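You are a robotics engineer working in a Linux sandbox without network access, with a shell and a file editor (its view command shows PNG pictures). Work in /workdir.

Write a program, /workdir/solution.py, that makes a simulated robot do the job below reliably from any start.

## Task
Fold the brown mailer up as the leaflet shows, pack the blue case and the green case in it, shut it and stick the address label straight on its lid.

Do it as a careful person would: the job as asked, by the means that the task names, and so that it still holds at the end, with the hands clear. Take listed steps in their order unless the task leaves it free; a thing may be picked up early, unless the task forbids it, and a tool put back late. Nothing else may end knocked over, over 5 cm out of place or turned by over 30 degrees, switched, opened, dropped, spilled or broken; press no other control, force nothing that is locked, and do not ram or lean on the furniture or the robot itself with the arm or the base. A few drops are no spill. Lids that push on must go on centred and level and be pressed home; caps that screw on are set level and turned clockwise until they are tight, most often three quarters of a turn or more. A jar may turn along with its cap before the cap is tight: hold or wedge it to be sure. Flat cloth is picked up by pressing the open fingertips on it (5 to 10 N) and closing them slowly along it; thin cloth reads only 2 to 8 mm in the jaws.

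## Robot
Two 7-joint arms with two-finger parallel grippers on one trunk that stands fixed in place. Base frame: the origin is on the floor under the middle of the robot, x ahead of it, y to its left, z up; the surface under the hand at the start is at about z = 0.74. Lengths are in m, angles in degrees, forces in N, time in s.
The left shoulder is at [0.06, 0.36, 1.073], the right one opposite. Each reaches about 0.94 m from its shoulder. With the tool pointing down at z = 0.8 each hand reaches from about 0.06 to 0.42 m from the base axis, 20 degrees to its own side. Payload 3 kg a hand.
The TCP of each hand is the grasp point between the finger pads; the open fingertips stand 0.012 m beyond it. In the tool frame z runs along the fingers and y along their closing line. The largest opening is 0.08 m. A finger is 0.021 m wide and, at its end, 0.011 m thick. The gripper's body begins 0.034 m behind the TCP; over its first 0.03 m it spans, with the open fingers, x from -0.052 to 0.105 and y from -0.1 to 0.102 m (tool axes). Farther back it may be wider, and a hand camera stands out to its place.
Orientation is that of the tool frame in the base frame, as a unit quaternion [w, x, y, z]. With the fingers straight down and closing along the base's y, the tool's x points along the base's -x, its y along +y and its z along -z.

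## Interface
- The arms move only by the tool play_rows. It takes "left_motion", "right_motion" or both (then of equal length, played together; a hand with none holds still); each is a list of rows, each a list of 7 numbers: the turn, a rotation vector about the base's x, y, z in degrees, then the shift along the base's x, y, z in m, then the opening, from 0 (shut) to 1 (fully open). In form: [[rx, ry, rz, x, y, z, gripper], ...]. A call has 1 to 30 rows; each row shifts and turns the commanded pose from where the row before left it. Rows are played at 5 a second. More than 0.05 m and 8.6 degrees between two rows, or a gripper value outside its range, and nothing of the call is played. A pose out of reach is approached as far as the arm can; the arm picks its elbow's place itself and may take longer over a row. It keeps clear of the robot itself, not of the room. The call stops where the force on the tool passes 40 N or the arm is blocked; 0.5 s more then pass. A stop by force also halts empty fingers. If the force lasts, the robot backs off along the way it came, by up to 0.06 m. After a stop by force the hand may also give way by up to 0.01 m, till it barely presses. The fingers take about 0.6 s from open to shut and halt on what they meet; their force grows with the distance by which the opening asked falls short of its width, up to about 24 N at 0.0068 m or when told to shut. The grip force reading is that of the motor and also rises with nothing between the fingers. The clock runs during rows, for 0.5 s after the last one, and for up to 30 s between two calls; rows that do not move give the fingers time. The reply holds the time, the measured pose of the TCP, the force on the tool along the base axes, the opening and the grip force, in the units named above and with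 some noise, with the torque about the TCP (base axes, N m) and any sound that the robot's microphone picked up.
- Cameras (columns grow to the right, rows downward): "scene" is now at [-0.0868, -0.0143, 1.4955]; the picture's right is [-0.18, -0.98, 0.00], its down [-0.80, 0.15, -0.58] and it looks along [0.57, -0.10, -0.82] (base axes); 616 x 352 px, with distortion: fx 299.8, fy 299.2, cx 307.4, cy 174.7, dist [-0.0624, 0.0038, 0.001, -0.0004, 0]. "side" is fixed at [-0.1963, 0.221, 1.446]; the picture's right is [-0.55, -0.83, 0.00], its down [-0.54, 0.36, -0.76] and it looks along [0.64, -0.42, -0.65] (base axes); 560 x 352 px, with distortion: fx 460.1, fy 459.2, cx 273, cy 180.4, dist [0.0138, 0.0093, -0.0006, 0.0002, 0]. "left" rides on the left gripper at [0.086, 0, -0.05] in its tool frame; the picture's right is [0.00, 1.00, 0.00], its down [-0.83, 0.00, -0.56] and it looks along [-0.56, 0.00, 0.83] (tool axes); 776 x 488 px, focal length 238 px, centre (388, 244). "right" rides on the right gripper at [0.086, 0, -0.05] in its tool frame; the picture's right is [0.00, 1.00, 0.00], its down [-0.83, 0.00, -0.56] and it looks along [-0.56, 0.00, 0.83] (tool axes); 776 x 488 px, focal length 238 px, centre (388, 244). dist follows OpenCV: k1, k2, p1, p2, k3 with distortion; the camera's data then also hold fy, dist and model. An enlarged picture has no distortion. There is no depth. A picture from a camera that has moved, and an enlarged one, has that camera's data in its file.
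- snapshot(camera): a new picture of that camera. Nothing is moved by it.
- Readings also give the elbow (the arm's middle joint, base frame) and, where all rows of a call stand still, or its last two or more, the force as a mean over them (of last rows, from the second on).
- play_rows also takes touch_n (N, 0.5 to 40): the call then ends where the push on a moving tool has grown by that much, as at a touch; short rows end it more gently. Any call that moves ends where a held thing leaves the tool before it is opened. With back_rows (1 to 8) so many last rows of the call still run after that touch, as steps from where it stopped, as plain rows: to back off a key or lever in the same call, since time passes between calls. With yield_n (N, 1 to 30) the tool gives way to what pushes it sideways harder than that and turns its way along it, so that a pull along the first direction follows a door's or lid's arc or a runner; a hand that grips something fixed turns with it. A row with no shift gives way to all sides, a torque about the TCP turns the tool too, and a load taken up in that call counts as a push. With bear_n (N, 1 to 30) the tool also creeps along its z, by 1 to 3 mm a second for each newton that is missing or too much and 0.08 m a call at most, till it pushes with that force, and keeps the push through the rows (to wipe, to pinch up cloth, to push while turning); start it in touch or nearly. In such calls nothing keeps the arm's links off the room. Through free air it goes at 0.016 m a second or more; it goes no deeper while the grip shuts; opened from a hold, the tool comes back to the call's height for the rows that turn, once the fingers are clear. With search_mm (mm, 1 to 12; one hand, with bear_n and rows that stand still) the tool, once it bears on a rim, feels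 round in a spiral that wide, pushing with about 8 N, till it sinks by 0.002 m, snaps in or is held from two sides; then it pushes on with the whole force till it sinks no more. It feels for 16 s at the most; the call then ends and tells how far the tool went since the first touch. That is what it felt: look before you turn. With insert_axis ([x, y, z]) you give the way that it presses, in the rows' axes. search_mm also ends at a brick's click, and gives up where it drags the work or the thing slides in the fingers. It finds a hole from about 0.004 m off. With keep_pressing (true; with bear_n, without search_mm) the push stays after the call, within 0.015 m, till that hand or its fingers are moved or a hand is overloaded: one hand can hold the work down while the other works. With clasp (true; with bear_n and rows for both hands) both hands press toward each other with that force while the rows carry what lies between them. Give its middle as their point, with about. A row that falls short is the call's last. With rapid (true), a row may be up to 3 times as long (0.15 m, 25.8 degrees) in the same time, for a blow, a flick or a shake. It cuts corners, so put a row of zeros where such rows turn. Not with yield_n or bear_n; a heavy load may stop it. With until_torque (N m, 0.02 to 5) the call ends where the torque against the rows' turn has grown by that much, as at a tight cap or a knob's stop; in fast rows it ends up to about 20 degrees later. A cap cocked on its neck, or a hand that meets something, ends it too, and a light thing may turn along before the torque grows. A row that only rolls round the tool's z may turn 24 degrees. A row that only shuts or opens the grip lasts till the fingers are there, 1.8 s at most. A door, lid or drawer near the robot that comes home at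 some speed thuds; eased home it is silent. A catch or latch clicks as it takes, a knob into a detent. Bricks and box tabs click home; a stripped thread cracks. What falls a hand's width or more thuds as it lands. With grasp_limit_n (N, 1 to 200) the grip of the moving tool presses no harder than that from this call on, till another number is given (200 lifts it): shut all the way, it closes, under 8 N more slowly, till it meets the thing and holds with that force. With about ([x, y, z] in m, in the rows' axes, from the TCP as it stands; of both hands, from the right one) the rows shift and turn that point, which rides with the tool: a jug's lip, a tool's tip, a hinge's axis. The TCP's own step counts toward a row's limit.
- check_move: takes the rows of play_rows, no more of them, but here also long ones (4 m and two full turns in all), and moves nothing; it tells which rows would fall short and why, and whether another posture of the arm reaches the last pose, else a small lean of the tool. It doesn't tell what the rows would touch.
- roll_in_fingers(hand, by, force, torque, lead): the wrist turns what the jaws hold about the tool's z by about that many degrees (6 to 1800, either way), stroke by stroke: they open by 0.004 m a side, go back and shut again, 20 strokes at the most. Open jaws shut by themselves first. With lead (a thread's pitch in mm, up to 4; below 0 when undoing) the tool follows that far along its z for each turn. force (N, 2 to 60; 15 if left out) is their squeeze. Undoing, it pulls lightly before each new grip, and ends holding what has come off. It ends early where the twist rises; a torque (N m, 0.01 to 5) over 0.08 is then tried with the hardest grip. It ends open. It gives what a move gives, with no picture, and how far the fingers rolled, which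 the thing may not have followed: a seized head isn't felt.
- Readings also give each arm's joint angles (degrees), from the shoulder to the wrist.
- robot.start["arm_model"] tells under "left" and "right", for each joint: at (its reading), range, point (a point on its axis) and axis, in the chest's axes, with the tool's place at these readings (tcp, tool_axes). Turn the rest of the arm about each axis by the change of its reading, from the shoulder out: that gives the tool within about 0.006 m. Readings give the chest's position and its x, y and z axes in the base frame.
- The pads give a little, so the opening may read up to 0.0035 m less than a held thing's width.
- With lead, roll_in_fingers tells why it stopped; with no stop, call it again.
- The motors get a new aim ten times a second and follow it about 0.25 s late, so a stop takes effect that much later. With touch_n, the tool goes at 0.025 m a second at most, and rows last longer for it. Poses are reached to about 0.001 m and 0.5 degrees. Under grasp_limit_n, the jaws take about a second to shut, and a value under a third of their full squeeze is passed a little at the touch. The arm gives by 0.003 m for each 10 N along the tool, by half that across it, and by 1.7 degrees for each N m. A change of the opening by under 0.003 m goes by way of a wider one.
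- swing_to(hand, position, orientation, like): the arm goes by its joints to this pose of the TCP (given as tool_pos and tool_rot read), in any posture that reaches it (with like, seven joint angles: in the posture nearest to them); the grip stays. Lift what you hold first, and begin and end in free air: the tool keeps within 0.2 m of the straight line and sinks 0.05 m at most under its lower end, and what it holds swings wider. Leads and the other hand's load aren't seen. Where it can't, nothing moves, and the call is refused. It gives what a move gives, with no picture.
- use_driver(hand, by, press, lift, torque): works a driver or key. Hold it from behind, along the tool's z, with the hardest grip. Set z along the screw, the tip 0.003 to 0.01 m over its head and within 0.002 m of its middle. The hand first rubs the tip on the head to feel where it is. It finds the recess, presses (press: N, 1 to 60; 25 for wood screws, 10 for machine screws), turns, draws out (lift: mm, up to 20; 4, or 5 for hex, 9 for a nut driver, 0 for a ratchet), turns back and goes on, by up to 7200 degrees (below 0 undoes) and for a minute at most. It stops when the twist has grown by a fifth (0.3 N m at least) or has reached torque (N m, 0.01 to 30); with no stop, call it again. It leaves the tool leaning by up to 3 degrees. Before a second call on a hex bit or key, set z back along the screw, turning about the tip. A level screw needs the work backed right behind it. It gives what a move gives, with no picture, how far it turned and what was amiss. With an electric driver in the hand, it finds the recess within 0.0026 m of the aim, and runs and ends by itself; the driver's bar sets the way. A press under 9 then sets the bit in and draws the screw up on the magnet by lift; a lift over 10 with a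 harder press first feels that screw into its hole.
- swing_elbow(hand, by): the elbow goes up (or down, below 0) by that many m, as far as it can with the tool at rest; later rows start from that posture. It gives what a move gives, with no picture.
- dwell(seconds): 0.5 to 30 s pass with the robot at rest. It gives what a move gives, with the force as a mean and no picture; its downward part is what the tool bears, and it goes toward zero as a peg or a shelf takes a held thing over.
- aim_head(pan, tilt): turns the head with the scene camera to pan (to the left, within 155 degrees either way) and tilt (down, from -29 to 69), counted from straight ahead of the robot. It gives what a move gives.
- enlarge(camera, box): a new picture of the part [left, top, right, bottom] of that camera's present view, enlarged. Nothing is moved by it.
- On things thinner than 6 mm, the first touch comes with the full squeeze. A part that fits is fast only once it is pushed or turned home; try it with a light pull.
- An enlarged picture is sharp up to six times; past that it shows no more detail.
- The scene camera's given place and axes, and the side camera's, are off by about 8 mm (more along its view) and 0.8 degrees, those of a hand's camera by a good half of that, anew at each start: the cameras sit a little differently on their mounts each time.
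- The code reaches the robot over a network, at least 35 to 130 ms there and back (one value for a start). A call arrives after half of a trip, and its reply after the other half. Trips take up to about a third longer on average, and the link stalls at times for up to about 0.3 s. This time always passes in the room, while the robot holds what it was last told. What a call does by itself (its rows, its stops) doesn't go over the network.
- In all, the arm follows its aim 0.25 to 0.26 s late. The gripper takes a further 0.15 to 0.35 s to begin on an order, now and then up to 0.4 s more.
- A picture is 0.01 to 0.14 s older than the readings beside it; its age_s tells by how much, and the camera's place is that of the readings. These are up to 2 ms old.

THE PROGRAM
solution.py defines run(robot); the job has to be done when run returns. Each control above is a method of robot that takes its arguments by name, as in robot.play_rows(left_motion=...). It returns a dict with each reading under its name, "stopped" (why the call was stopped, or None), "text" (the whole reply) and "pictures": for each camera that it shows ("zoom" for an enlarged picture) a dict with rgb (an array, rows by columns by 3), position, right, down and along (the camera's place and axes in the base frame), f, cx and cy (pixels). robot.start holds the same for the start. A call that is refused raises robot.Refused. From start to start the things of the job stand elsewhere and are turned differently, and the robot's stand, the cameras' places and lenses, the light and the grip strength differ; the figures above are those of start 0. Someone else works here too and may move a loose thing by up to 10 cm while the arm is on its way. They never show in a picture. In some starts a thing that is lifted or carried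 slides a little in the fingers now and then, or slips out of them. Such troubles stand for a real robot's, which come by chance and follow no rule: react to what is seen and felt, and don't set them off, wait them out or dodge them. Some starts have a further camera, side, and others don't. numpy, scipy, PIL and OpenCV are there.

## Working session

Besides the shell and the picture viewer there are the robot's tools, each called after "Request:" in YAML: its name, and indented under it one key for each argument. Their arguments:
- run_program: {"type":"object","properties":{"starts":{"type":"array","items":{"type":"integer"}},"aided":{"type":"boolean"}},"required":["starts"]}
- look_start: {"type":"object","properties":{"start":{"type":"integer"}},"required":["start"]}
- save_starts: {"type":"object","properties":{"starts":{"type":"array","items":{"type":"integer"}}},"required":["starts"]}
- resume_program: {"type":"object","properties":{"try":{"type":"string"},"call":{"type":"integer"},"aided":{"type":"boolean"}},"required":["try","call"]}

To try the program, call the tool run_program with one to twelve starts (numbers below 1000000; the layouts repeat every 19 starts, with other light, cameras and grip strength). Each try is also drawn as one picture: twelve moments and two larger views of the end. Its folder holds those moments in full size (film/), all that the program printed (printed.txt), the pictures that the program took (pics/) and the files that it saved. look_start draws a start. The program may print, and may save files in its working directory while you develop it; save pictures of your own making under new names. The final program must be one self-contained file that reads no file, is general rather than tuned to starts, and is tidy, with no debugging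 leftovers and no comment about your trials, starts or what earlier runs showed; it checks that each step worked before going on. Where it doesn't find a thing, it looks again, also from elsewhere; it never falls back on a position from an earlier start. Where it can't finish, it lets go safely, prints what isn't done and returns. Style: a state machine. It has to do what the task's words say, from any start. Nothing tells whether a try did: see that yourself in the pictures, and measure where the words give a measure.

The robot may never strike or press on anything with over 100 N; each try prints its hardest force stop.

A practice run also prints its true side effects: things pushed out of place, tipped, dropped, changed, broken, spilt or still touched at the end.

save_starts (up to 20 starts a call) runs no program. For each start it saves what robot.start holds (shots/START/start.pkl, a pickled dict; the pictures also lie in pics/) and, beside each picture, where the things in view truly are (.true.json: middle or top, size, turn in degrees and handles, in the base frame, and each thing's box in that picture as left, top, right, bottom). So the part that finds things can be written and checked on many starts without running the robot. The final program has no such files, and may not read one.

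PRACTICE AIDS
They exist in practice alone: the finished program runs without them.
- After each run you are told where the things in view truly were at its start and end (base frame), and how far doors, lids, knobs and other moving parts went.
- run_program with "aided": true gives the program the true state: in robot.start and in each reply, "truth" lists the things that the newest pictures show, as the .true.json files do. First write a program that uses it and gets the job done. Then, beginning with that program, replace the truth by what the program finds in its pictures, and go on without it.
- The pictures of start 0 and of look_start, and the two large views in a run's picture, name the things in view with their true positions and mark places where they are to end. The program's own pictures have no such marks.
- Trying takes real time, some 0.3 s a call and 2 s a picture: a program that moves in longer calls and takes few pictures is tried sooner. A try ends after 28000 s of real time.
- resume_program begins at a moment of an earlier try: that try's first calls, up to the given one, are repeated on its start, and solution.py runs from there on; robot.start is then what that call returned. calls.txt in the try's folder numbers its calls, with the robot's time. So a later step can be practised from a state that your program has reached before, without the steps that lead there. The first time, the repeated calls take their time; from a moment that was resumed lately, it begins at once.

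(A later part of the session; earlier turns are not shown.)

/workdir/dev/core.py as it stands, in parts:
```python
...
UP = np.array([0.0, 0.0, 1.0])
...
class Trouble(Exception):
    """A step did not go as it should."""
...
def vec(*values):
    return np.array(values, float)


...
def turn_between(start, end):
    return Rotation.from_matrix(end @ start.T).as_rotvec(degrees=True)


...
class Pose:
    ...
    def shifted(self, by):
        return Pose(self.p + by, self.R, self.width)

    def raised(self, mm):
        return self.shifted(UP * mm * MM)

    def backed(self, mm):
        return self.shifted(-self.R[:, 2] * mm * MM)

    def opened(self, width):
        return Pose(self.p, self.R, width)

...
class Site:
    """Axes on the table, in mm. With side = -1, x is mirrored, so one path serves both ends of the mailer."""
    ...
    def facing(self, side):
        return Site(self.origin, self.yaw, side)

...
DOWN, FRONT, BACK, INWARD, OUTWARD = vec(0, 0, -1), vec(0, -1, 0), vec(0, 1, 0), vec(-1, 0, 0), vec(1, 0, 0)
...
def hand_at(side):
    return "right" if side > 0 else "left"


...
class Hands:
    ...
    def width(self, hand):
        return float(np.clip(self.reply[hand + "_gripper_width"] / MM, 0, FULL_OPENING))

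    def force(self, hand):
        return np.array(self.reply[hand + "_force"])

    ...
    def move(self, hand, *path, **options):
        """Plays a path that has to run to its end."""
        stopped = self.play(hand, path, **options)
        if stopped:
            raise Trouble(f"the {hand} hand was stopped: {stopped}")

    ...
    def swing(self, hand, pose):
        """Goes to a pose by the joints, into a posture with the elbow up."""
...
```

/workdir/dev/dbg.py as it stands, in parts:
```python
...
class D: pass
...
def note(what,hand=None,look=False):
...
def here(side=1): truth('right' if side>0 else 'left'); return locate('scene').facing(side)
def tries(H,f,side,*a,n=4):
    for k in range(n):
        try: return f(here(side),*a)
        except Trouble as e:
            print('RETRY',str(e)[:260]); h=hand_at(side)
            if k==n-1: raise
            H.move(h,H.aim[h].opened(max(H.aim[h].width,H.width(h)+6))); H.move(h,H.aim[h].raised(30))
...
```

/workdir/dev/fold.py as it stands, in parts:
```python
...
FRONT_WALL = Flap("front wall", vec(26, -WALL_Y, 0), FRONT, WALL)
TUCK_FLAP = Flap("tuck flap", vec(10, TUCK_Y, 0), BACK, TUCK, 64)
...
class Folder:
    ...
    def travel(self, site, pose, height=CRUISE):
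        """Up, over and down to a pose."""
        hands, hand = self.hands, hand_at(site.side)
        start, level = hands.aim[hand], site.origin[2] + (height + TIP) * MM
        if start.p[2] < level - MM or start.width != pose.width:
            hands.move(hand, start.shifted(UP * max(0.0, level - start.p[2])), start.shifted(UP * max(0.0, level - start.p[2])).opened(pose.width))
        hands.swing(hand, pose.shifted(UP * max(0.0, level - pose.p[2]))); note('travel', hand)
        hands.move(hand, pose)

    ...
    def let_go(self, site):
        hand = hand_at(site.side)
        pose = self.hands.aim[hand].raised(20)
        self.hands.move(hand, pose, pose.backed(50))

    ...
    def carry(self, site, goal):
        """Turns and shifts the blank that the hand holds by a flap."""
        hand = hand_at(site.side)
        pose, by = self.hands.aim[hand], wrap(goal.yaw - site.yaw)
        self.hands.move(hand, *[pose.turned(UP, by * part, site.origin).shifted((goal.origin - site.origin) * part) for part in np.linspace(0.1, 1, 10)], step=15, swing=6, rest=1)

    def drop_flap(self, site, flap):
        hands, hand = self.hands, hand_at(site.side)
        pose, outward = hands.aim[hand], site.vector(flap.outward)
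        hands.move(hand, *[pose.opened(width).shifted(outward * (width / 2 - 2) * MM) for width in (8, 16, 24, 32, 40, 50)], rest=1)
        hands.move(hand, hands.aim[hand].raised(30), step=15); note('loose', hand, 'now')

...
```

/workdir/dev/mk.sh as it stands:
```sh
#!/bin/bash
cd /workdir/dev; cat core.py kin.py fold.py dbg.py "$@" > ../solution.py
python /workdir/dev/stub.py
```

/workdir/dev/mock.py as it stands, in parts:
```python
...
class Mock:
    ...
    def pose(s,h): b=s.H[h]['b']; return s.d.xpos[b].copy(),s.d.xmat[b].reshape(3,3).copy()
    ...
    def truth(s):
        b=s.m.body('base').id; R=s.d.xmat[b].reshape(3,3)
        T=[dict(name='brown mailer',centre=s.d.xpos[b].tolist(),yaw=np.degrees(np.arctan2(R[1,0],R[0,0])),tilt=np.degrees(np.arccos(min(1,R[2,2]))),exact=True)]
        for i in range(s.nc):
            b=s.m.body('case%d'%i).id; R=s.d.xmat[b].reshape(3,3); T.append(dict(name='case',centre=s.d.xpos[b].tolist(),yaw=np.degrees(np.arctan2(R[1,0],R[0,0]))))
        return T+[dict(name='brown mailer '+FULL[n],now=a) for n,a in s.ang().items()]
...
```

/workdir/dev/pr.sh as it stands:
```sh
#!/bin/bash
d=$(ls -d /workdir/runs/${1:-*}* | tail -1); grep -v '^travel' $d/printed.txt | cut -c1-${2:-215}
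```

View /tmp/m.png

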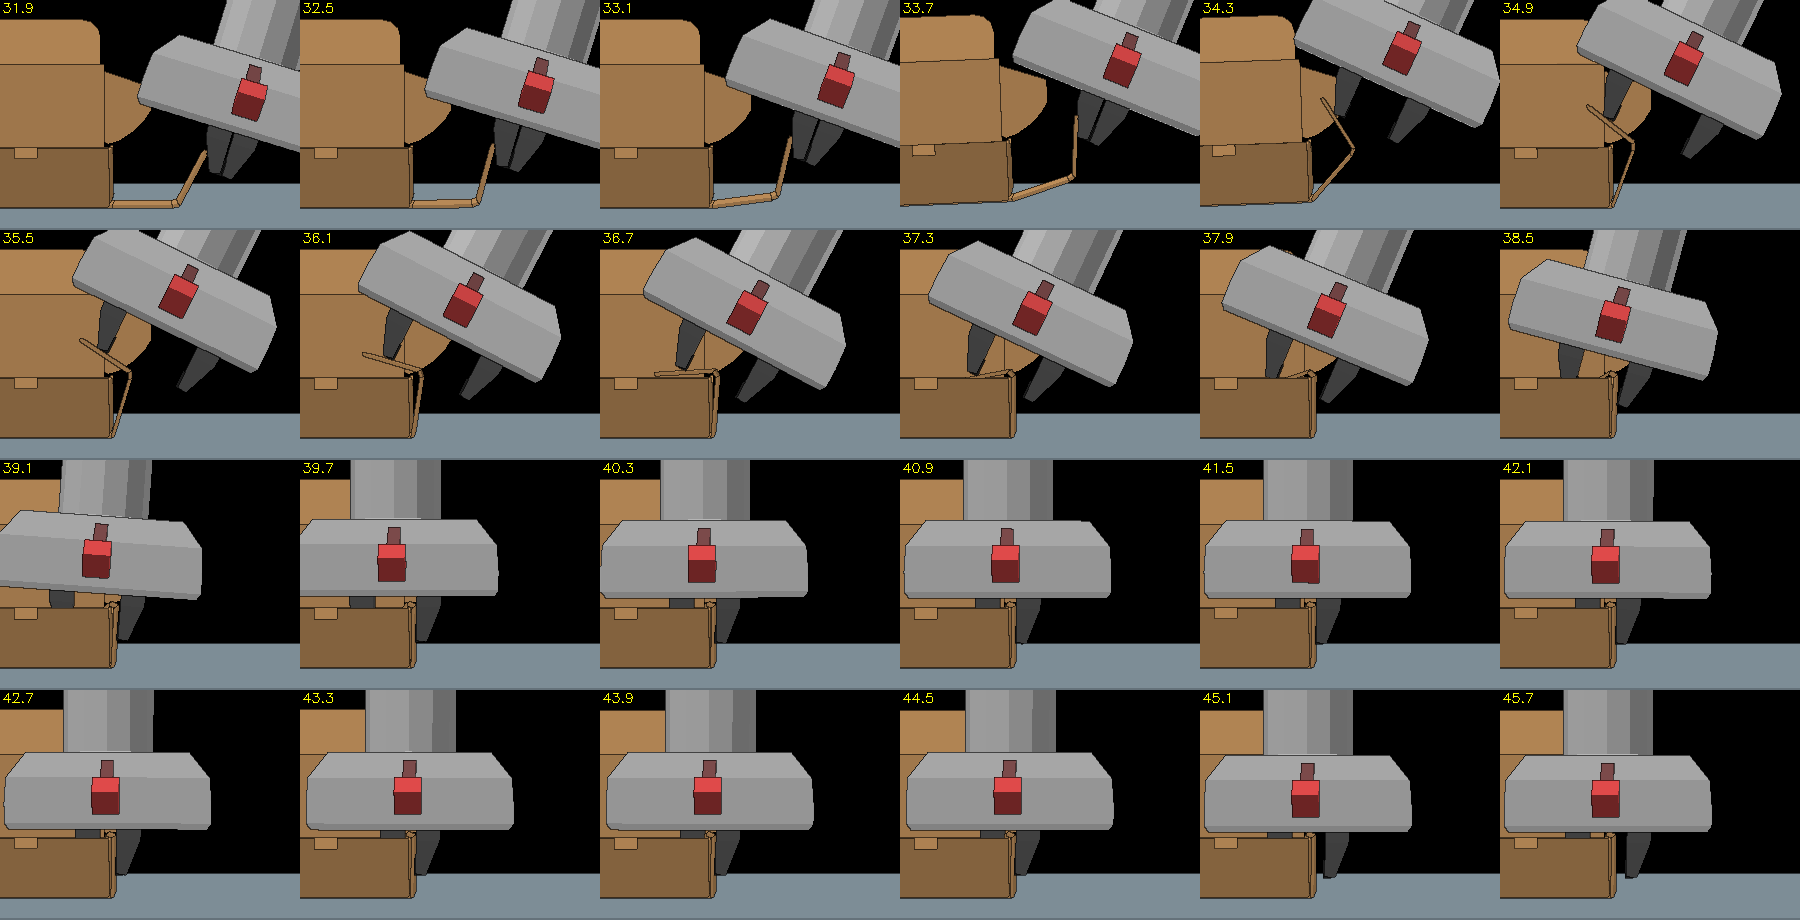

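```bash
cd /workdir/dev; python - <<'E'
s=open('fold.py').read()
s=s.replace("""        hands.swing(hand, pose.shifted(UP * max(0.0, level - pose.p[2]))); note('travel', hand)
""","""        above = pose.shifted(UP * max(0.0, level - pose.p[2]))
        if np.linalg.norm(turn_between(start.R, pose.R)) < 40 and np.linalg.norm(above.p - start.p) > 0.15:
            hands.move(hand, above)
        hands.swing(hand, above); note('travel', hand)
""")
open('fold.py','w').write(s)
E
cat > e25.py <<'E'
LEAN=10
def ang(n): return D.T.get('brown mailer '+n,{}).get('now',0)
def crease(H,F,flap,side=1,least=22):
    for k in range(7):
        try: tries(H,F.rock_flap,side,flap,OUTWARD,n=1)
        except Trouble: h=hand_at(side); H.move(h,H.aim[h].raised(25),grasp_limit_n=200)
        truth(hand_at(side)) if 'brown mailer '+flap.name not in D.T else 0
        print('SET',flap.name,ang(flap.name))
        if ang(flap.name)>=least: return
def hold(H,F,side,wall=False):
    h=hand_at(side)
    if getattr(D,'held',None)==(h,wall):
        if H.force(h)[2]>12: return
        print('REHOLD',H.force(h)); H.move(h,H.aim[h].raised(25))
    (F.hold_wall if wall else F.hold_flap)(here(side)); D.held=(h,wall)
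def step(H,F,name,f,side,*a,wall=False,ok=lambda:True,n=2,look='now'):
    h=hand_at(side)
    for k in range(n):
        hold(H,F,-side,wall)
        try:
            f(here(side),*a); note(name,h,look)
            if ok(): return
        except Trouble as e:
            print('RETRY',str(e)[:260]); H.move(h,H.aim[h].opened(max(H.aim[h].width,H.width(h)+6))); H.move(h,H.aim[h].backed(30))
    raise Trouble(name+' failed')
def side(H,F,s,wall):
    n='left' if s<0 else 'right'
    step(H,F,'RAISE',F.raise_side,s,wall=wall,n=4,ok=lambda:ang(n+' wall top')+ang(n+' inner wall')+ang(n+' outer wall')>18)
    step(H,F,'ROLL',F.roll_side,s,wall=wall,n=1,look=True)
def walls(H,F,S):
    crease(H,F,FRONT_WALL)
    tries(H,F.take_flap,1,FRONT_WALL,OUTWARD,n=1); F.carry(D.S,Site(vec(.44,-.11,.74),-90)); F.drop_flap(D.S,FRONT_WALL)
    crease(H,F,TUCK_FLAP,least=16)
    H.move('right',H.aim['right'].raised(80).shifted(vec(-.1,-.1,0)))
    step(H,F,'FRONT',F.fold_front_wall,1)
    step(H,F,'BACK',F.fold_back_wall,1)
    for end,n in((-1,'front'),(1,'back')): step(H,F,'EAR',F.fold_ear,1,end,ok=lambda:ang('right %s ear'%n)>60 or ang('right %s ear'%n)==0)
    F.let_go(S.facing(-1))
    for end,n in((-1,'front'),(1,'back')): step(H,F,'EAR',F.fold_ear,-1,end,ok=lambda:ang('left %s ear'%n)>60 or ang('left %s ear'%n)==0)
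    side(H,F,-1,False)
    F.let_go(S.facing(1))
    side(H,F,1,True)
    F.let_go(S.facing(-1)); note('END','right',True)
main=walls
E
./mk.sh e25.py
```

```text
stub ok 100 ["TROUBLE the front wall is not between the fingers ['']"]
```

Request:
run_program:
  starts: [8]
  aided: true

```text
start 8: the program ran to its end; ended at 635 s after 406 calls; force stops 3, the hardest at 40 N; side effects: none; picture: runs/046_start8/film.png
truly, at the start (base frame, m): brown mailer middle [0.528, -0.121, 0.741], turned -104.0 degrees; case middle [0.734, 0.2, 0.748], turned 80.0 degrees; brown mailer inside top [0.532, -0.122, 0.743], turned -104.0 degrees; case middle [0.669, 0.064, 0.748], turned -111.0 degrees; address label middle [0.65, -0.473, 0.815], turned -63.0 degrees; brown mailer left inner wall middle [0.571, 0.051, 0.741], turned to -0.0 degrees (shut 90.0, open 0.0); guide pin middle [0.54, 0.315, 0.792], turned -90.0 degrees; brown mailer left wall top middle [0.563, 0.02, 0.741], turned to -0.0 degrees (shut 90.0, open 0.0); small black plate middle [0.655, 0.325, 0.76], turned -90.0 degrees; guide pin middle [0.49, 0.315, 0.792], turned -90.0 degrees; brown mailer left outer wall middle [0.555, -0.011, 0.741], turned to -0.0 degrees (shut 90.0, open 0.0); brown mailer left back ear middle [0.623, -0.042, 0.741], turned to 0.0 degrees (shut 90.0, open 0.0); pin block middle [0.515, 0.315, 0.752], turned -90.0 degrees; brown mailer right inner wall middle [0.486, -0.292, 0.741], turned to -0.0 degrees (shut 90.0, open 0.0); brown mailer right wall top middle [0.494, -0.261, 0.741], turned to -0.0 degrees (shut 90.0, open 0.0); brown mailer right back ear middle [0.575, -0.235, 0.741], turned to 0.0 degrees (shut 90.0, open 0.0)
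truly, at the end (base frame, m): brown mailer middle [0.5, -0.115, 0.741], turned -83.0 degrees; case middle [0.734, 0.2, 0.748], turned 80.0 degrees; brown mailer inside top [0.503, -0.115, 0.743], turned -83.0 degrees; case middle [0.678, 0.065, 0.748], turned -102.0 degrees; address label middle [0.65, -0.473, 0.815], turned -63.0 degrees; brown mailer right inner wall middle [0.511, -0.211, 0.807], turned to 71.2 degrees (shut 90.0, open 0.0); brown mailer left wall top middle [0.485, 0.006, 0.788], turned to 48.1 degrees (shut 90.0, open 0.0); brown mailer left inner wall middle [0.488, -0.019, 0.804], turned to 57.4 degrees (shut 90.0, open 0.0); brown mailer right front ear middle [0.479, -0.199, 0.771], turned to 87.3 degrees (shut 90.0, open 0.0); brown mailer right wall top middle [0.514, -0.234, 0.79], turned to 28.1 degrees (shut 90.0, open 0.0); brown mailer right back ear middle [0.546, -0.191, 0.774], turned to 86.5 degrees (shut 90.0, open 0.0); brown mailer right outer wall middle [0.511, -0.216, 0.764], turned to 51.4 degrees (shut 90.0, open 0.0); brown mailer right lid wing middle [0.585, -0.198, 0.838], turned to 1.2 degrees (shut 90.0, open 0.0); brown mailer left outer wall middle [0.487, -0.013, 0.763], turned to 47.3 degrees (shut 90.0, open 0.0); brown mailer front wall middle [0.45, -0.121, 0.77], turned to 82.1 degrees (shut 90.0, open 0.0); brown mailer left lid wing middle [0.565, -0.014, 0.838], turned to -2.9 degrees (shut 90.0, open 0.0)
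truly, parts that move: brown mailer left inner wall turns from 90 (shut) to 0 (open) degrees: -0 at the start, -0 to -0 on the way, -0 at the end; brown mailer left wall top turns from 90 (shut) to 0 (open) degrees: -0 at the start, -0 to -0 on the way, -0 at the end; brown mailer left outer wall turns from 90 (shut) to 0 (open) degrees: -0 at the start, -0 to -0 on the way, 0 at the end; brown mailer left back ear turns from 90 (shut) to 0 (open) degrees: 0 at the start, 0 to 0 on the way, 0 at the end; brown mailer right inner wall turns from 90 (shut) to 0 (open) degrees: -0 at the start, -0 to -0 on the way, -0 at the end; brown mailer right wall top turns from 90 (shut) to 0 (open) degrees: -0 at the start, -0 to -0 on the way, -0 at the end; brown mailer right back ear turns from 90 (shut) to 0 (open) degrees: 0 at the start, 0 to 0 on the way, 0 at the end; brown mailer front wall turns from 90 (shut) to 0 (open) degrees: 0 at the start, 0 to 0 on the way, 0 at the end
fe=87 rwt=15 row=5 rbe=86 llw=-3 @[ 1. -0.  1.] 0 0
raised   t=608 r p[164.2 -19.4  84.6] e[ 1.3  0.6 -2.1] F[ 0.2  0.4 -0.2] T[ 1.  -0.1  1. ] w42.0  | liw=54 lwt=65 low=51 lfe=100 lbe=87 riw=34 llw=-3 rwt=3 rfe=87 rbe=86 @[ 1. -0.  1.] 0 0
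RAISE    t=608 r p[164.2 -19.4  84.6] e[ 1.3  0.6 -2.1] F[ 0.2  0.4 -0.2] T[ 1.  -0.1  1. ] w42.0  | liw=54 lwt=65 low=51 lfe=100 lbe=87 riw=34 llw=-3 rwt=3 rfe=87 rbe=86 @[ 1. -0.  1.] 0 0
behind   t=614 r p[180.8  -5.6  45. ] e[ 0.8  0.4 -3.3] F[ 0.5 -0.2 -0.8] T[2.2 1.7 1. ] w0.0  | liw=54 riw=57 lwt=65 low=50 rwt=10 lfe=100 lbe=87 row=6 llw=-3 rfe=87 rbe=86 @[0. 1. 2.] -0 0
up       t=616 r p[122.   -5.9  75.9] e[ 1.4  0.1 -1.8] F[1.6 0.6 0.5] T[-0.1  7.1 -2. ] w74.4  | liw=54 rwt=14 lwt=65 riw=72 low=50 lfe=100 row=62 lbe=87 rfe=87 rbe=86 llw=-3 @[0. 0. 1.] -0 0
flat     t=619 r p[74.7 -4.8 56.3] e[ 0.1  1.2 -2.7] F[0.9 0.2 1.3] T[-0.2  6.1  2. ] w49.8  | rwt=13 riw=97 liw=54 row=85 lwt=65 rfe=88 low=50 rbe=87 lfe=99 lbe=87 llw=-3 @[0. 0. 1.] -0 0
down     t=621 r p[66.3 -4.2 32.4] e[ 1.3  1.8 -2.6] F[-2.1 -0.   0.4] T[ 0.9 -1.1  1. ] w44.6  | riw=128 liw=54 row=88 rfe=89 lwt=65 rwt=11 rbe=88 low=50 lfe=99 lbe=87 fw=84 @[1. 1. 1.] -0 0
near     t=624 r p[80.6 -7.2 32.2] e[ 1.6 -1.2 -0.8] F[0.9 1.4 1.8] T[ 0.9 -1.1 -2. ] w13.4  | row=90 riw=125 liw=53 rfe=90 lwt=67 rwt=47 rbe=90 low=48 lfe=96 lbe=85 llw=-3 @[ 3. -0.  1.] -0 0
LEFT TOOL row 4 of 6 w 13.4
seated   t=627 r p[80.9 -4.9 31. ] e[1.9 1.1 2.2] F[ 6.4 -0.1  7.4] T[-2.2 -1.7  2. ] w13.3 ['stopped in row 4 (right hand): the held thing left the tool; the commanded pose is now the measured oneclock: 627.0'] | row=90 riw=123 liw=53 rfe=90 lwt=67 rwt=50 rbe=90 low=48 lfe=94 lbe=84 llw=-3 @[ 4. -0.  1.] -0 0
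shut     t=629 r p[82.6 -6.  29.5] e[3.6 0.  0.7] F[10.2  0.5  9.5] T[-15.3 -17.2  11. ] w8.3  | row=90 riw=122 liw=53 rfe=90 lwt=67 rwt=57 rbe=90 low=48 lfe=94 lbe=84 llw=-3 @[ 4. -0.  1.] -0 0
opened   t=631 r p[76.2 -5.7 34.7] e[ 0.2  0.3 -0.3] F[-1.   0.5  0.8] T[-1.6  3.2 -1. ] w36.2  | riw=111 row=88 liw=53 rfe=89 rwt=41 lwt=67 rbe=88 low=47 lfe=93 lbe=84 llw=-3 @[ 4. -0.  1.] -0 0
ROLL     t=633 r p[63.5 -7.1 92.1] e[ 1.5 -1.1  0.1] F[-0.8  0.4 -0.2] T[0.1 1.  1. ] w69.7  | liw=53 lwt=67 riw=71 low=47 lfe=93 lbe=84 rfe=87 rwt=28 rbe=86 row=51 llw=-3 @[4. 0. 2.] -0 0
END      t=634 r p[63.8 -6.9 91.7] e[ 1.8 -0.9 -0.3] F[-1.1  0.5 -0.1] T[-2.7  2.4  3. ] w69.7  | riw=71 lwt=48 liw=57 rfe=87 rwt=28 rbe=86 row=51 rlw=1 low=47 fw=82 llw=-3 @[4. 0. 1.] -0 0
```

```bash
cd /workdir/dev; ./pr.sh
```

```text
sq[52. 26.] t=20 r p[ 25.5 -67.3  13.9] e[-0.5 -2.3  4. ] F[ 2.8 -3.8 13.6] T[-16.5  -8.2   8. ] w67.7 
rocked   t=25 r p[ 25.2 -47.7  25.5] e[-0.8  3.4  3.1] F[-1.6  4.9 10.5] T[29.8  4.3  3. ] w30.3 
set      t=29  | fw=3 @[-1. -4.  2.] -0 0
RETRY the front wall slipped off the finger
SET front wall 3.4
sq[70. 12.] t=50 r p[ 25.  -65.1  14.1] e[-1.   0.   2.9] F[ 1.1 -1.8  9.6] T[-4.6 -6.3 -1. ] w61.7 
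rocked   t=55 r p[ 24.7 -50.9  30.6] e[-1.3 -0.3  7.9] F[ 0.6 -6.5 26.4] T[66.9  8.6 18. ] w58.5 
set      t=60  | fw=16 @[-2. 16.  1.] 0 0
SET front wall 15.5
sq[40. 17.] t=79 r p[ 24.8 -64.7  14. ] e[-1.2  0.3  4.2] F[ 4.3 -3.1 13.7] T[-18.4  -4.6   5. ] w67.7 
rocked   t=80 r p[ 24.6 -63.   15.6] e[0. 0. 0.] F[-0.7  2.6  2.3] T[-6.8 -1.7  2. ] w79.6 
stopped in row 4 (right hand): the force on the tool passed its limit 
set      t=85  | fw=16 @[0. 7. 2.] 0 0
RETRY the front wall slipped off the finger
SET front wall 15.5
sq[73. 26.] t=104 r p[ 25.6 -65.9  14.3] e[-0.4 -0.8  3.4] F[ 3.3 -4.2 11.3] T[-2.7 -5.8 22. ] w68.1 
rocked   t=106 r p[ 25.6 -64.7  13.8] e[0. 0. 0.] F[-0.7 -0.7  3. ] T[ 8.5 -1.   0. ] w66.5 
stopped in row 4 (right hand): the force on the tool passed its limit 
set      t=110  | fw=16 @[-2. 11.  2.] 2 0
RETRY the front wall slipped off the finger
SET front wall 15.5
sq[46. 16.] t=130 r p[ 26.1 -64.8  13. ] e[0.1 0.2 3.5] F[ 0.1 -2.8 11.4] T[ 9.1 -4.2  5. ] w62.2 
rocked   t=134 r p[ 25.9 -50.1  30.6] e[-0.1  0.7  7.7] F[ 2.7 -7.3 25.5] T[56.7  2.7  0. ] w56.1 
set      t=140  | fw=24 @[-1. 14.  2.] 2 0
SET front wall 24.2
taken    t=151 r p[ 26.7 -70.9  51.6] e[ 0.7 -0.3 -0. ] F[0.6 0.  0.9] T[22.5 -1.1 -5. ] w2.2 
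upright  t=153 r p[ 26.1 -46.7  60.5] e[ 0.1 -1.1  1. ] F[-1.4  0.2  0.4] T[11.6 -8.1 -2. ] w2.2  | fw=85 bw=3 @[2. 0. 4.] 0 4
loose    t=159 r p[  41.2 -195.3   90.2] e[0.5 0.8 0.7] F[0.1 0.7 0.7] T[-1.6 -2.3  0. ] w50.3  | fw=46 @[   3. -108.    2.] 11 0
sq[ 56. -20.] t=180 r p[  9.  208.8  14.6] e[-1.   2.3  3.7] F[ 1.3  0.5 12.5] T[-30.    0.4  -1. ] w47.4 
rocked   t=185 r p[  7.7 193.9  19.9] e[-2.3  0.   4.2] F[ 1.5  0.5 14. ] T[-148.     0.2  -11. ] w0.0 
set      t=190  |  @[-2.  3.  2.] -1 0
RETRY the tuck flap slipped off the finger
SET tuck flap 0.3
RETRY the right hand was stopped: stopped in row 1 (right hand): the force on the tool passed its limit at 40 N (the readings are from after the stop); the commanded pose is now the measured one
SET tuck flap 0.3
sq[16.]  t=226 r p[ 10.  208.8  13.2] e[0.  2.3 3.2] F[ 1.4 -0.3 11.1] T[-9. -9. -3.] w58.1 
rocked   t=231 r p[  7.6 191.9  20.6] e[-2.4 -0.9  4.9] F[-0.4 -4.2 16.2] T[-73.   -0.8   2. ] w12.8 
set      t=235  |  @[-2.  6.  2.] -0 0
RETRY the tuck flap slipped off the finger
SET tuck flap 0.3
sq[ 44. -16.] t=256 r p[  9.9 208.   14.2] e[-0.1  1.5  3.5] F[ 0.4 -2.6 12. ] T[-21.   -4.9  -1. ] w60.0 
rocked   t=261 r p[  8.9 191.9  24.5] e[-1.1 -0.8  4.9] F[ 1.1 -5.  16.3] T[-35.   -3.9   5. ] w31.1 
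set      t=265  |  @[-1.  2.  2.] -0 0
RETRY the tuck flap slipped off the finger
SET tuck flap 0.3
sq[42. -9.] t=286 r p[  9.6 208.1  13.7] e[-0.4  1.6  3.3] F[-1.3  1.8 11.1] T[-19.   -3.9  -1. ] w62.1 
rocked   t=293 r p[ 10.  193.   20.8] e[-0.   0.5  2.5] F[-1.8 -0.5  8.2] T[-85.    0.3 -11. ] w0.0 
set      t=297  |  @[-2.  8.  2.] -0 0
RETRY the tuck flap slipped off the finger
SET tuck flap 0.4
sq[ 36. -15.] t=318 r p[ 10.5 206.2  13.4] e[ 0.5 -0.3  3.2] F[ 1.9  2.4 10.5] T[-21.   -4.9   1. ] w59.4 
rocked   t=323 r p[ 10.1 192.1  25.8] e[ 0.1 -0.3  5.1] F[ 3.5 -1.2 17. ] T[-33.   -9.9   8. ] w32.5 
set      t=327  | tuck=3 @[-0. -1.  2.] 1 0
RETRY the tuck flap slipped off the finger
SET tuck flap 3.0
sq[57. -7.] t=348 r p[  9.2 207.3  13.3] e[-0.8  0.9  3.5] F[ 1.9  0.3 11.8] T[-18.    1.2   0. ] w61.3 
rocked   t=353 r p[  9.  194.1  31. ] e[-1.   1.6  6.7] F[ 1.   3.6 22.3] T[-57.9   8.7   3. ] w57.0 
set      t=358  | tuck=17 rlw=1 @[-1. -6.  2.] -1 0
SET tuck flap 17.3
hold     t=373 l p[-142.8    1.1   18.3] e[1.2 1.1 6.7] F[-0.7 -3.1 22.2] T[-13.   8.   0.] w64.1 
90       t=383 r p[ 28.5 -57.   59.1] e[ 0.4  1.1 -0.2] F[-0.6 -0.9 -0.7] T[-0. -1.  1.] w0.0 
over     t=386 r p[ 27.1 -19.6  40.5] e[-1.   2.6  4.8] F[-0.3 -1.1 10.7] T[ 12. -11.   5.] w0.0 
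15N      t=387 r p[ 27.8 -18.8  40. ] e[-0.3  3.4  3.8] F[-1.6  0.6 12.8] T[13. -8.  3.] w0.0 
26N      t=389 r p[ 29.4 -15.8  36.2] e[1.3 6.4 6.7] F[ 0.5  4.3 22.2] T[ 28. -20.   1.] w0.0  | fw=146 liw=1 lfe=-20 rfe=-20 @[0. 4. 1.] 1 0
FRONT    t=391 r p[ 29.  -73.1  70.9] e[ 0.9 -0.5 -6.9] F[ 0.4 -0.7  0.1] T[-2.  0.  1.] w0.0  | liw=1 fw=82 lfe=-6 rfe=-6 @[0. 4. 2.] 1 0
pad      t=400 r p[ 11.5 209.9  18.7] e[-0.6 -0.1  1.4] F[-0.7  0.  -0.1] T[ 1. -0.  0.] w60.4 
60       t=403 r p[ 13.5 188.8  44.3] e[1.4 3.2 5. ] F[3.1 8.6 6.7] T[14.  -2.2 -5. ] w61.6 
LEFT TOOL row 7 of 7 w 3.0999999999999996
LEFT TOOL row 1 of 1 w 2.9
pinch    t=413 r p[ 11.2 190.6  42.5] e[-0.9 -0.6  0.4] F[-1.6  0.9  3. ] T[-11.    2.2  -8. ] w2.9 ['stopped in row 7 (right hand): the held thing left the tool; the commanded pose is now the measured oneclock: 406
90       t=418 r p[ 10.4  42.8 188.9] e[-1.7 -1.2  1.7] F[-0.5  2.1  3.3] T[ 13.    1.8 -28. ] w2.0 
over     t=421 r p[ 11.6 -95.   98. ] e[-0.5  2.1  3.1] F[-6.2  6.3  2.4] T[40.3 18.3 -9. ] w2.1 
BACK     t=427 r p[ 13.8  60.1 230.3] e[ 1.7  0.4 -0.1] F[ 0.8  0.7 -0.3] T[-4.9  3.1  0. ] w40.0  | liw=2 tuck=-10 lfe=-6 lid=11 bw=72 fw=65 @[ 1. -0.  2.] -0 0
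swept    t=438 r p[ 87.3 -55.1  42.8] e[11.2  2.   2.1] F[21.8 -3.8  4.6] T[ 13.8 -10.2 -74. ] w45.8 
squeezed t=441 r p[ 77.5 -48.3  42.4] e[1.4 0.3 1.7] F[ 5.3 -0.7  3.3] T[ 21.8 -10.4 -31. ] w9.9 
EAR      t=444 r p[161.9 -38.8  68. ] e[1.1 0.8 1.9] F[-0.7 -0.4  0. ] T[-1.9  3.   2. ] w52.1  | liw=1 lfe=-6 rfe=13 riw=1 rwt=1 llw=1 fw=82 @[-9. 23.  2.] 8 0
swept    t=454 r p[ 76.1 -56.9  41.6] e[0.1 0.2 0.9] F[ 1.2 -0.6  1.1] T[-1.   0.2  0. ] w46.1 
squeezed t=456 r p[ 76.8 -47.5  41.5] e[0.7 1.1 0.8] F[ 1.4 -0.4  0.5] T[-0.2 -1.   0. ] w9.4 
EAR      t=459 r p[160.3 -40.1  66.2] e[-0.5 -0.5  0.1] F[ 0.2 -0.2 -0.6] T[ 1.5  2.8 -1. ] w51.6  | liw=1 lfe=-6 riw=1 rwt=1 rfe=88 rbe=-1 llw=1 @[-0. -1.  2.] -0 0
swept    t=465 r p[79.1 56.5 40.6] e[ 3.1 -0.6 -0.1] F[ 7.2  0.4 -1.3] T[-2.3 29.7 -4. ] w45.8 
squeezed t=467 r p[78.8 48.8 40. ] e[ 2.7  0.2 -0.7] F[ 6.6  1.  -1.4] T[-3.7  8.7 -3. ] w8.9 
EAR      t=470 r p[161.2  37.8  66.3] e[ 0.3 -1.8  0.2] F[-0.4  0.5  0.3] T[-0.6 -3.9 -1. ] w51.7  | liw=1 lfe=-6 riw=1 rwt=1 rlw=1 rbe=86 rfe=88 @[0. 0. 2.] -0 0
hold     t=486 r p[143.    0.2  18.5] e[-1.   0.2  6.7] F[-1.1 -3.3 22.2] T[-7.4 -1.9 -5. ] w63.7 
swept    t=499 l p[-75.  -57.7  40.9] e[ 1.  -0.6  0.2] F[-0.8  0.7  0.3] T[4.1 0.4 7. ] w46.0 
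squeezed t=501 l p[-76.2 -48.4  40.4] e[-0.1  0.2 -0.3] F[0.6 0.8 1.2] T[3.4 2.5 1. ] w9.0 
EAR      t=504 l p[-160.8  -40.9   65.8] e[ 0.  -1.3 -0.3] F[-0.2  0.3 -0.5] T[0.2 1.  1. ] w52.1  | rwt=-1 riw=1 rfe=88 rbe=86 liw=1 lfe=90 lbe=-1 rlw=1 @[0. 1. 2.] -0 0
swept    t=511 l p[-78.7  56.8  40.4] e[-2.7 -0.3 -0.3] F[-5.1 -0.9  0.6] T[-3.3  4.6 -9. ] w46.2 
squeezed t=514 l p[-76.7  49.1  39.3] e[-0.7  0.5 -1.4] F[-1.8  0.4 -0.7] T[1.5 2.8 0. ] w8.7 
EAR      t=516 l p[-160.6   40.5   65.7] e[ 0.3  0.9 -0.4] F[0.3 0.4 0.2] T[0.2 1.  0. ] w52.1  | rwt=-1 riw=1 rfe=88 rbe=86 liw=1 llw=-2 lbe=88 lfe=90 @[0. 0. 2.] -0 0
met      t=534 l p[-184.9  -19.8   15. ] e[-0.2  0.2  1.9] F[-0.6 -0.1  2.3] T[-4.6  9.8 -4. ] w42.9 
lifted   t=537 l p[-180.4  -21.3   28.5] e[-1.9 -1.3 -1.1] F[-6.5 -0.   0.1] T[-1.4 10.3  0. ] w43.2  | rwt=-1 liw=4 riw=1 lwt=5 rfe=88 rbe=86 low=3 lfe=90 lbe=87 rlw=1 @[1. 1. 2.] 0 0
86       t=541 l p[-129.   -20.8   69.6] e[-0.3 -0.8 -0.4] F[-1.1 -0.4  0.7] T[-2.5  3.4 -1. ] w42.4  | rwt=-1 riw=1 liw=14 lfe=90 lwt=63 rfe=88 low=5 rbe=86 lbe=87 llw=-2 @[1. 1. 2.] 0 0
raised   t=542 l p[-167.4  -20.5   85.1] e[-2.6 -0.5 -0.4] F[ 1.2 -0.1  0.8] T[-1.3 -1.8  1. ] w42.4  | riw=1 liw=4 rfe=88 rbe=86 lwt=29 lfe=90 lbe=87 llw=-2 @[1. 1. 2.] 0 0
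RAISE    t=542 l p[-167.4  -20.5   85.1] e[-2.6 -0.5 -0.4] F[ 1.2 -0.1  0.8] T[-1.3 -1.8  1. ] w42.4  | riw=1 liw=4 rfe=88 rbe=86 lwt=29 lfe=90 lbe=87 llw=-2 @[1. 1. 2.] 0 0
behind   t=548 l p[-182.5   -6.2   49.4] e[-2.5 -0.2  1.1] F[-0.5  0.7 -0.6] T[-2.3 -1.7 -1. ] w0.0  | liw=10 riw=1 lwt=52 rfe=88 rbe=86 low=8 lfe=90 lbe=87 rlw=1 @[0. 0. 2.] 0 0
up       t=551 l p[-122.8   -5.9   77.5] e[-2.2  0.1 -0.2] F[0.5 0.6 1.4] T[-1.1 -0.8 -3. ] w73.9  | lwt=54 riw=1 liw=9 low=74 lfe=90 rfe=88 lbe=87 rbe=86 llw=-2 @[0. 0. 3.] 0 1
flat     t=553 l p[-75.2  -7.1  60.8] e[-0.6 -1.1  1.8] F[-0.3 -1.   1.8] T[ 2.2 -5.4 -2. ] w49.7  | lwt=82 rwt=-1 liw=12 low=90 riw=1 lfe=90 lbe=90 rfe=88 rbe=86 llw=-2 @[0. 0. 1.] 0 0
down     t=556 l p[-64.3  -4.3  36.1] e[0.7 1.7 1.1] F[ 1.  -0.1  1.8] T[ 2.5 -3.4 -1. ] w43.7  | liw=49 low=90 lwt=90 lfe=90 riw=1 lbe=90 rfe=88 rbe=86 fw=82 @[0. 0. 2.] 0 0
LEFT TOOL row 7 of 7 w 11.799999999999999
near     t=560 l p[-78.4  -5.3  33.2] e[0.6 0.7 0.2] F[-0.6 -0.  -1. ] T[1.1 0.8 4. ] w12.8 ['stopped in row 7 (left hand): the held thing left the tool; the commanded pose is now the measured oneclock: 559.7'] | li
seated   t=562 l p[-79.2  -4.4  27. ] e[-0.2  1.6  2.2] F[-3.  -2.3  7.2] T[26.1 -1.1  2. ] w13.1  | low=90 liw=106 rwt=-1 lfe=90 lwt=70 riw=2 lbe=90 rfe=88 rbe=86 fw=82 @[0. 0. 1.] 0 0
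shut     t=563 l p[-80.3  -4.2  27.8] e[-1.3  1.8  3. ] F[-4.6 -1.1  7.7] T[-6.  7. -4.] w8.9  | low=90 liw=111 rwt=-1 lfe=90 lwt=69 riw=2 lbe=90 rfe=88 rbe=86 fw=82 @[0. 0. 1.] 0 0
opened   t=565 l p[-76.   -4.9  35.2] e[0.  1.1 0.2] F[-0.4  0.7  0.5] T[-0.2 -1.   1. ] w35.6  | liw=88 low=88 lfe=89 lwt=67 riw=2 lbe=88 rfe=88 rbe=86 fw=82 @[0. 0. 2.] 0 0
ROLL     t=568 l p[-61.4  -5.4  91.1] e[ 0.6  0.6 -0.9] F[-0.5  0.9 -0.2] T[-2.6 -3.6 -2. ] w70.1  | liw=63 rwt=3 lwt=48 row=4 riw=2 lfe=87 low=67 lbe=88 rfe=87 rbe=86 llw=-2 @[ 1.  1. 18.] 0 8
hold     t=583 l p[-89.    1.   72.9] e[0.3 1.  5.1] F[-2.8  0.1 16.9] T[-19.9 -11.   -3. ] w53.9 
met      t=600 r p[184.5 -19.3  15.6] e[1.8 0.7 1.2] F[ 6.  -0.   4.1] T[ -4.7 -22.6  -4. ] w42.4 
lifted   t=603 r p[181.6 -20.6  29.7] e[ 1.9 -0.6 -1.2] F[ 6.2 -1.   0. ] T[-1.2 -9.9 -3. ] w42.6  | liw=54 riw=7 lwt=65 low=51 rwt=7 lfe=100 lbe=87 row=1 llw=-3 rfe=87 rbe=86 @[ 1. -0.  1.] 0 0
86       t=607 r p[129.1 -18.9  68. ] e[ 2.4  1.1 -3.2] F[ 0.7 -1.9  0.7] T[ 4.3 -6.6 -6. ] w42.2  | liw=54 lwt=65 riw=72 low=51 lfe=100 lbe=87 rfe=87 rwt=15 row=5 rbe=86 llw=-3 @[ 1. -0.  1.] 0 0
raised   t=608 r p[164.2 -19.4  84.6] e[ 1.3  0.6 -2.1] F[ 0.2  0.4 -0.2] T[ 1.  -0.1  1. ] w42.0  | liw=54 lwt=65 low=51 lfe=100 lbe=87 riw=34 llw=-3 rwt=3 rfe=87 rbe=86 @[ 1. -0.  1.] 0 0
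RAISE    t=608 r p[164.2 -19.4  84.6] e[ 1.3  0.6 -2.1] F[ 0.2  0.4 -0.2] T[ 1.  -0.1  1. ] w42.0  | liw=54 lwt=65 low=51 lfe=100 lbe=87 riw=34 llw=-3 rwt=3 rfe=87 rbe=86 @[ 1. -0.  1.] 0 0
behind   t=614 r p[180.8  -5.6  45. ] e[ 0.8  0.4 -3.3] F[ 0.5 -0.2 -0.8] T[2.2 1.7 1. ] w0.0  | liw=54 riw=57 lwt=65 low=50 rwt=10 lfe=100 lbe=87 row=6 llw=-3 rfe=87 rbe=86 @[0. 1. 2.] -0 0
up       t=616 r p[122.   -5.9  75.9] e[ 1.4  0.1 -1.8] F[1.6 0.6 0.5] T[-0.1  7.1 -2. ] w74.4  | liw=54 rwt=14 lwt=65 riw=72 low=50 lfe=100 row=62 lbe=87 rfe=87 rbe=86 llw=-3 @[0. 0. 1.] -0 0
flat     t=619 r p[74.7 -4.8 56.3] e[ 0.1  1.2 -2.7] F[0.9 0.2 1.3] T[-0.2  6.1  2. ] w49.8  | rwt=13 riw=97 liw=54 row=85 lwt=65 rfe=88 low=50 rbe=87 lfe=99 lbe=87 llw=-3 @[0. 0. 1.] -0 0
down     t=621 r p[66.3 -4.2 32.4] e[ 1.3  1.8 -2.6] F[-2.1 -0.   0.4] T[ 0.9 -1.1  1. ] w44.6  | riw=128 liw=54 row=88 rfe=89 lwt=65 rwt=11 rbe=88 low=50 lfe=99 lbe=87 fw=84 @[1. 1. 1.] -0 0
near     t=624 r p[80.6 -7.2 32.2] e[ 1.6 -1.2 -0.8] F[0.9 1.4 1.8] T[ 0.9 -1.1 -2. ] w13.4  | row=90 riw=125 liw=53 rfe=90 lwt=67 rwt=47 rbe=90 low=48 lfe=96 lbe=85 llw=-3 @[ 3. -0.  1.] -0 0
LEFT TOOL row 4 of 6 w 13.4
seated   t=627 r p[80.9 -4.9 31. ] e[1.9 1.1 2.2] F[ 6.4 -0.1  7.4] T[-2.2 -1.7  2. ] w13.3 ['stopped in row 4 (right hand): the held thing left the tool; the commanded pose is now the measured oneclock: 627.0'] | r
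shut     t=629 r p[82.6 -6.  29.5] e[3.6 0.  0.7] F[10.2  0.5  9.5] T[-15.3 -17.2  11. ] w8.3  | row=90 riw=122 liw=53 rfe=90 lwt=67 rwt=57 rbe=90 low=48 lfe=94 lbe=84 llw=-3 @[ 4. -0.  1.] -0 0
opened   t=631 r p[76.2 -5.7 34.7] e[ 0.2  0.3 -0.3] F[-1.   0.5  0.8] T[-1.6  3.2 -1. ] w36.2  | riw=111 row=88 liw=53 rfe=89 rwt=41 lwt=67 rbe=88 low=47 lfe=93 lbe=84 llw=-3 @[ 4. -0.  1.] -0 0
ROLL     t=633 r p[63.5 -7.1 92.1] e[ 1.5 -1.1  0.1] F[-0.8  0.4 -0.2] T[0.1 1.  1. ] w69.7  | liw=53 lwt=67 riw=71 low=47 lfe=93 lbe=84 rfe=87 rwt=28 rbe=86 row=51 llw=-3 @[4. 0. 2.] -0 0
END      t=634 r p[63.8 -6.9 91.7] e[ 1.8 -0.9 -0.3] F[-1.1  0.5 -0.1] T[-2.7  2.4  3. ] w69.7  | riw=71 lwt=48 liw=57 rfe=87 rwt=28 rbe=86 row=51 rlw=1 low=47 fw=82 llw=-3 @[4. 0. 1.] -0 0
```

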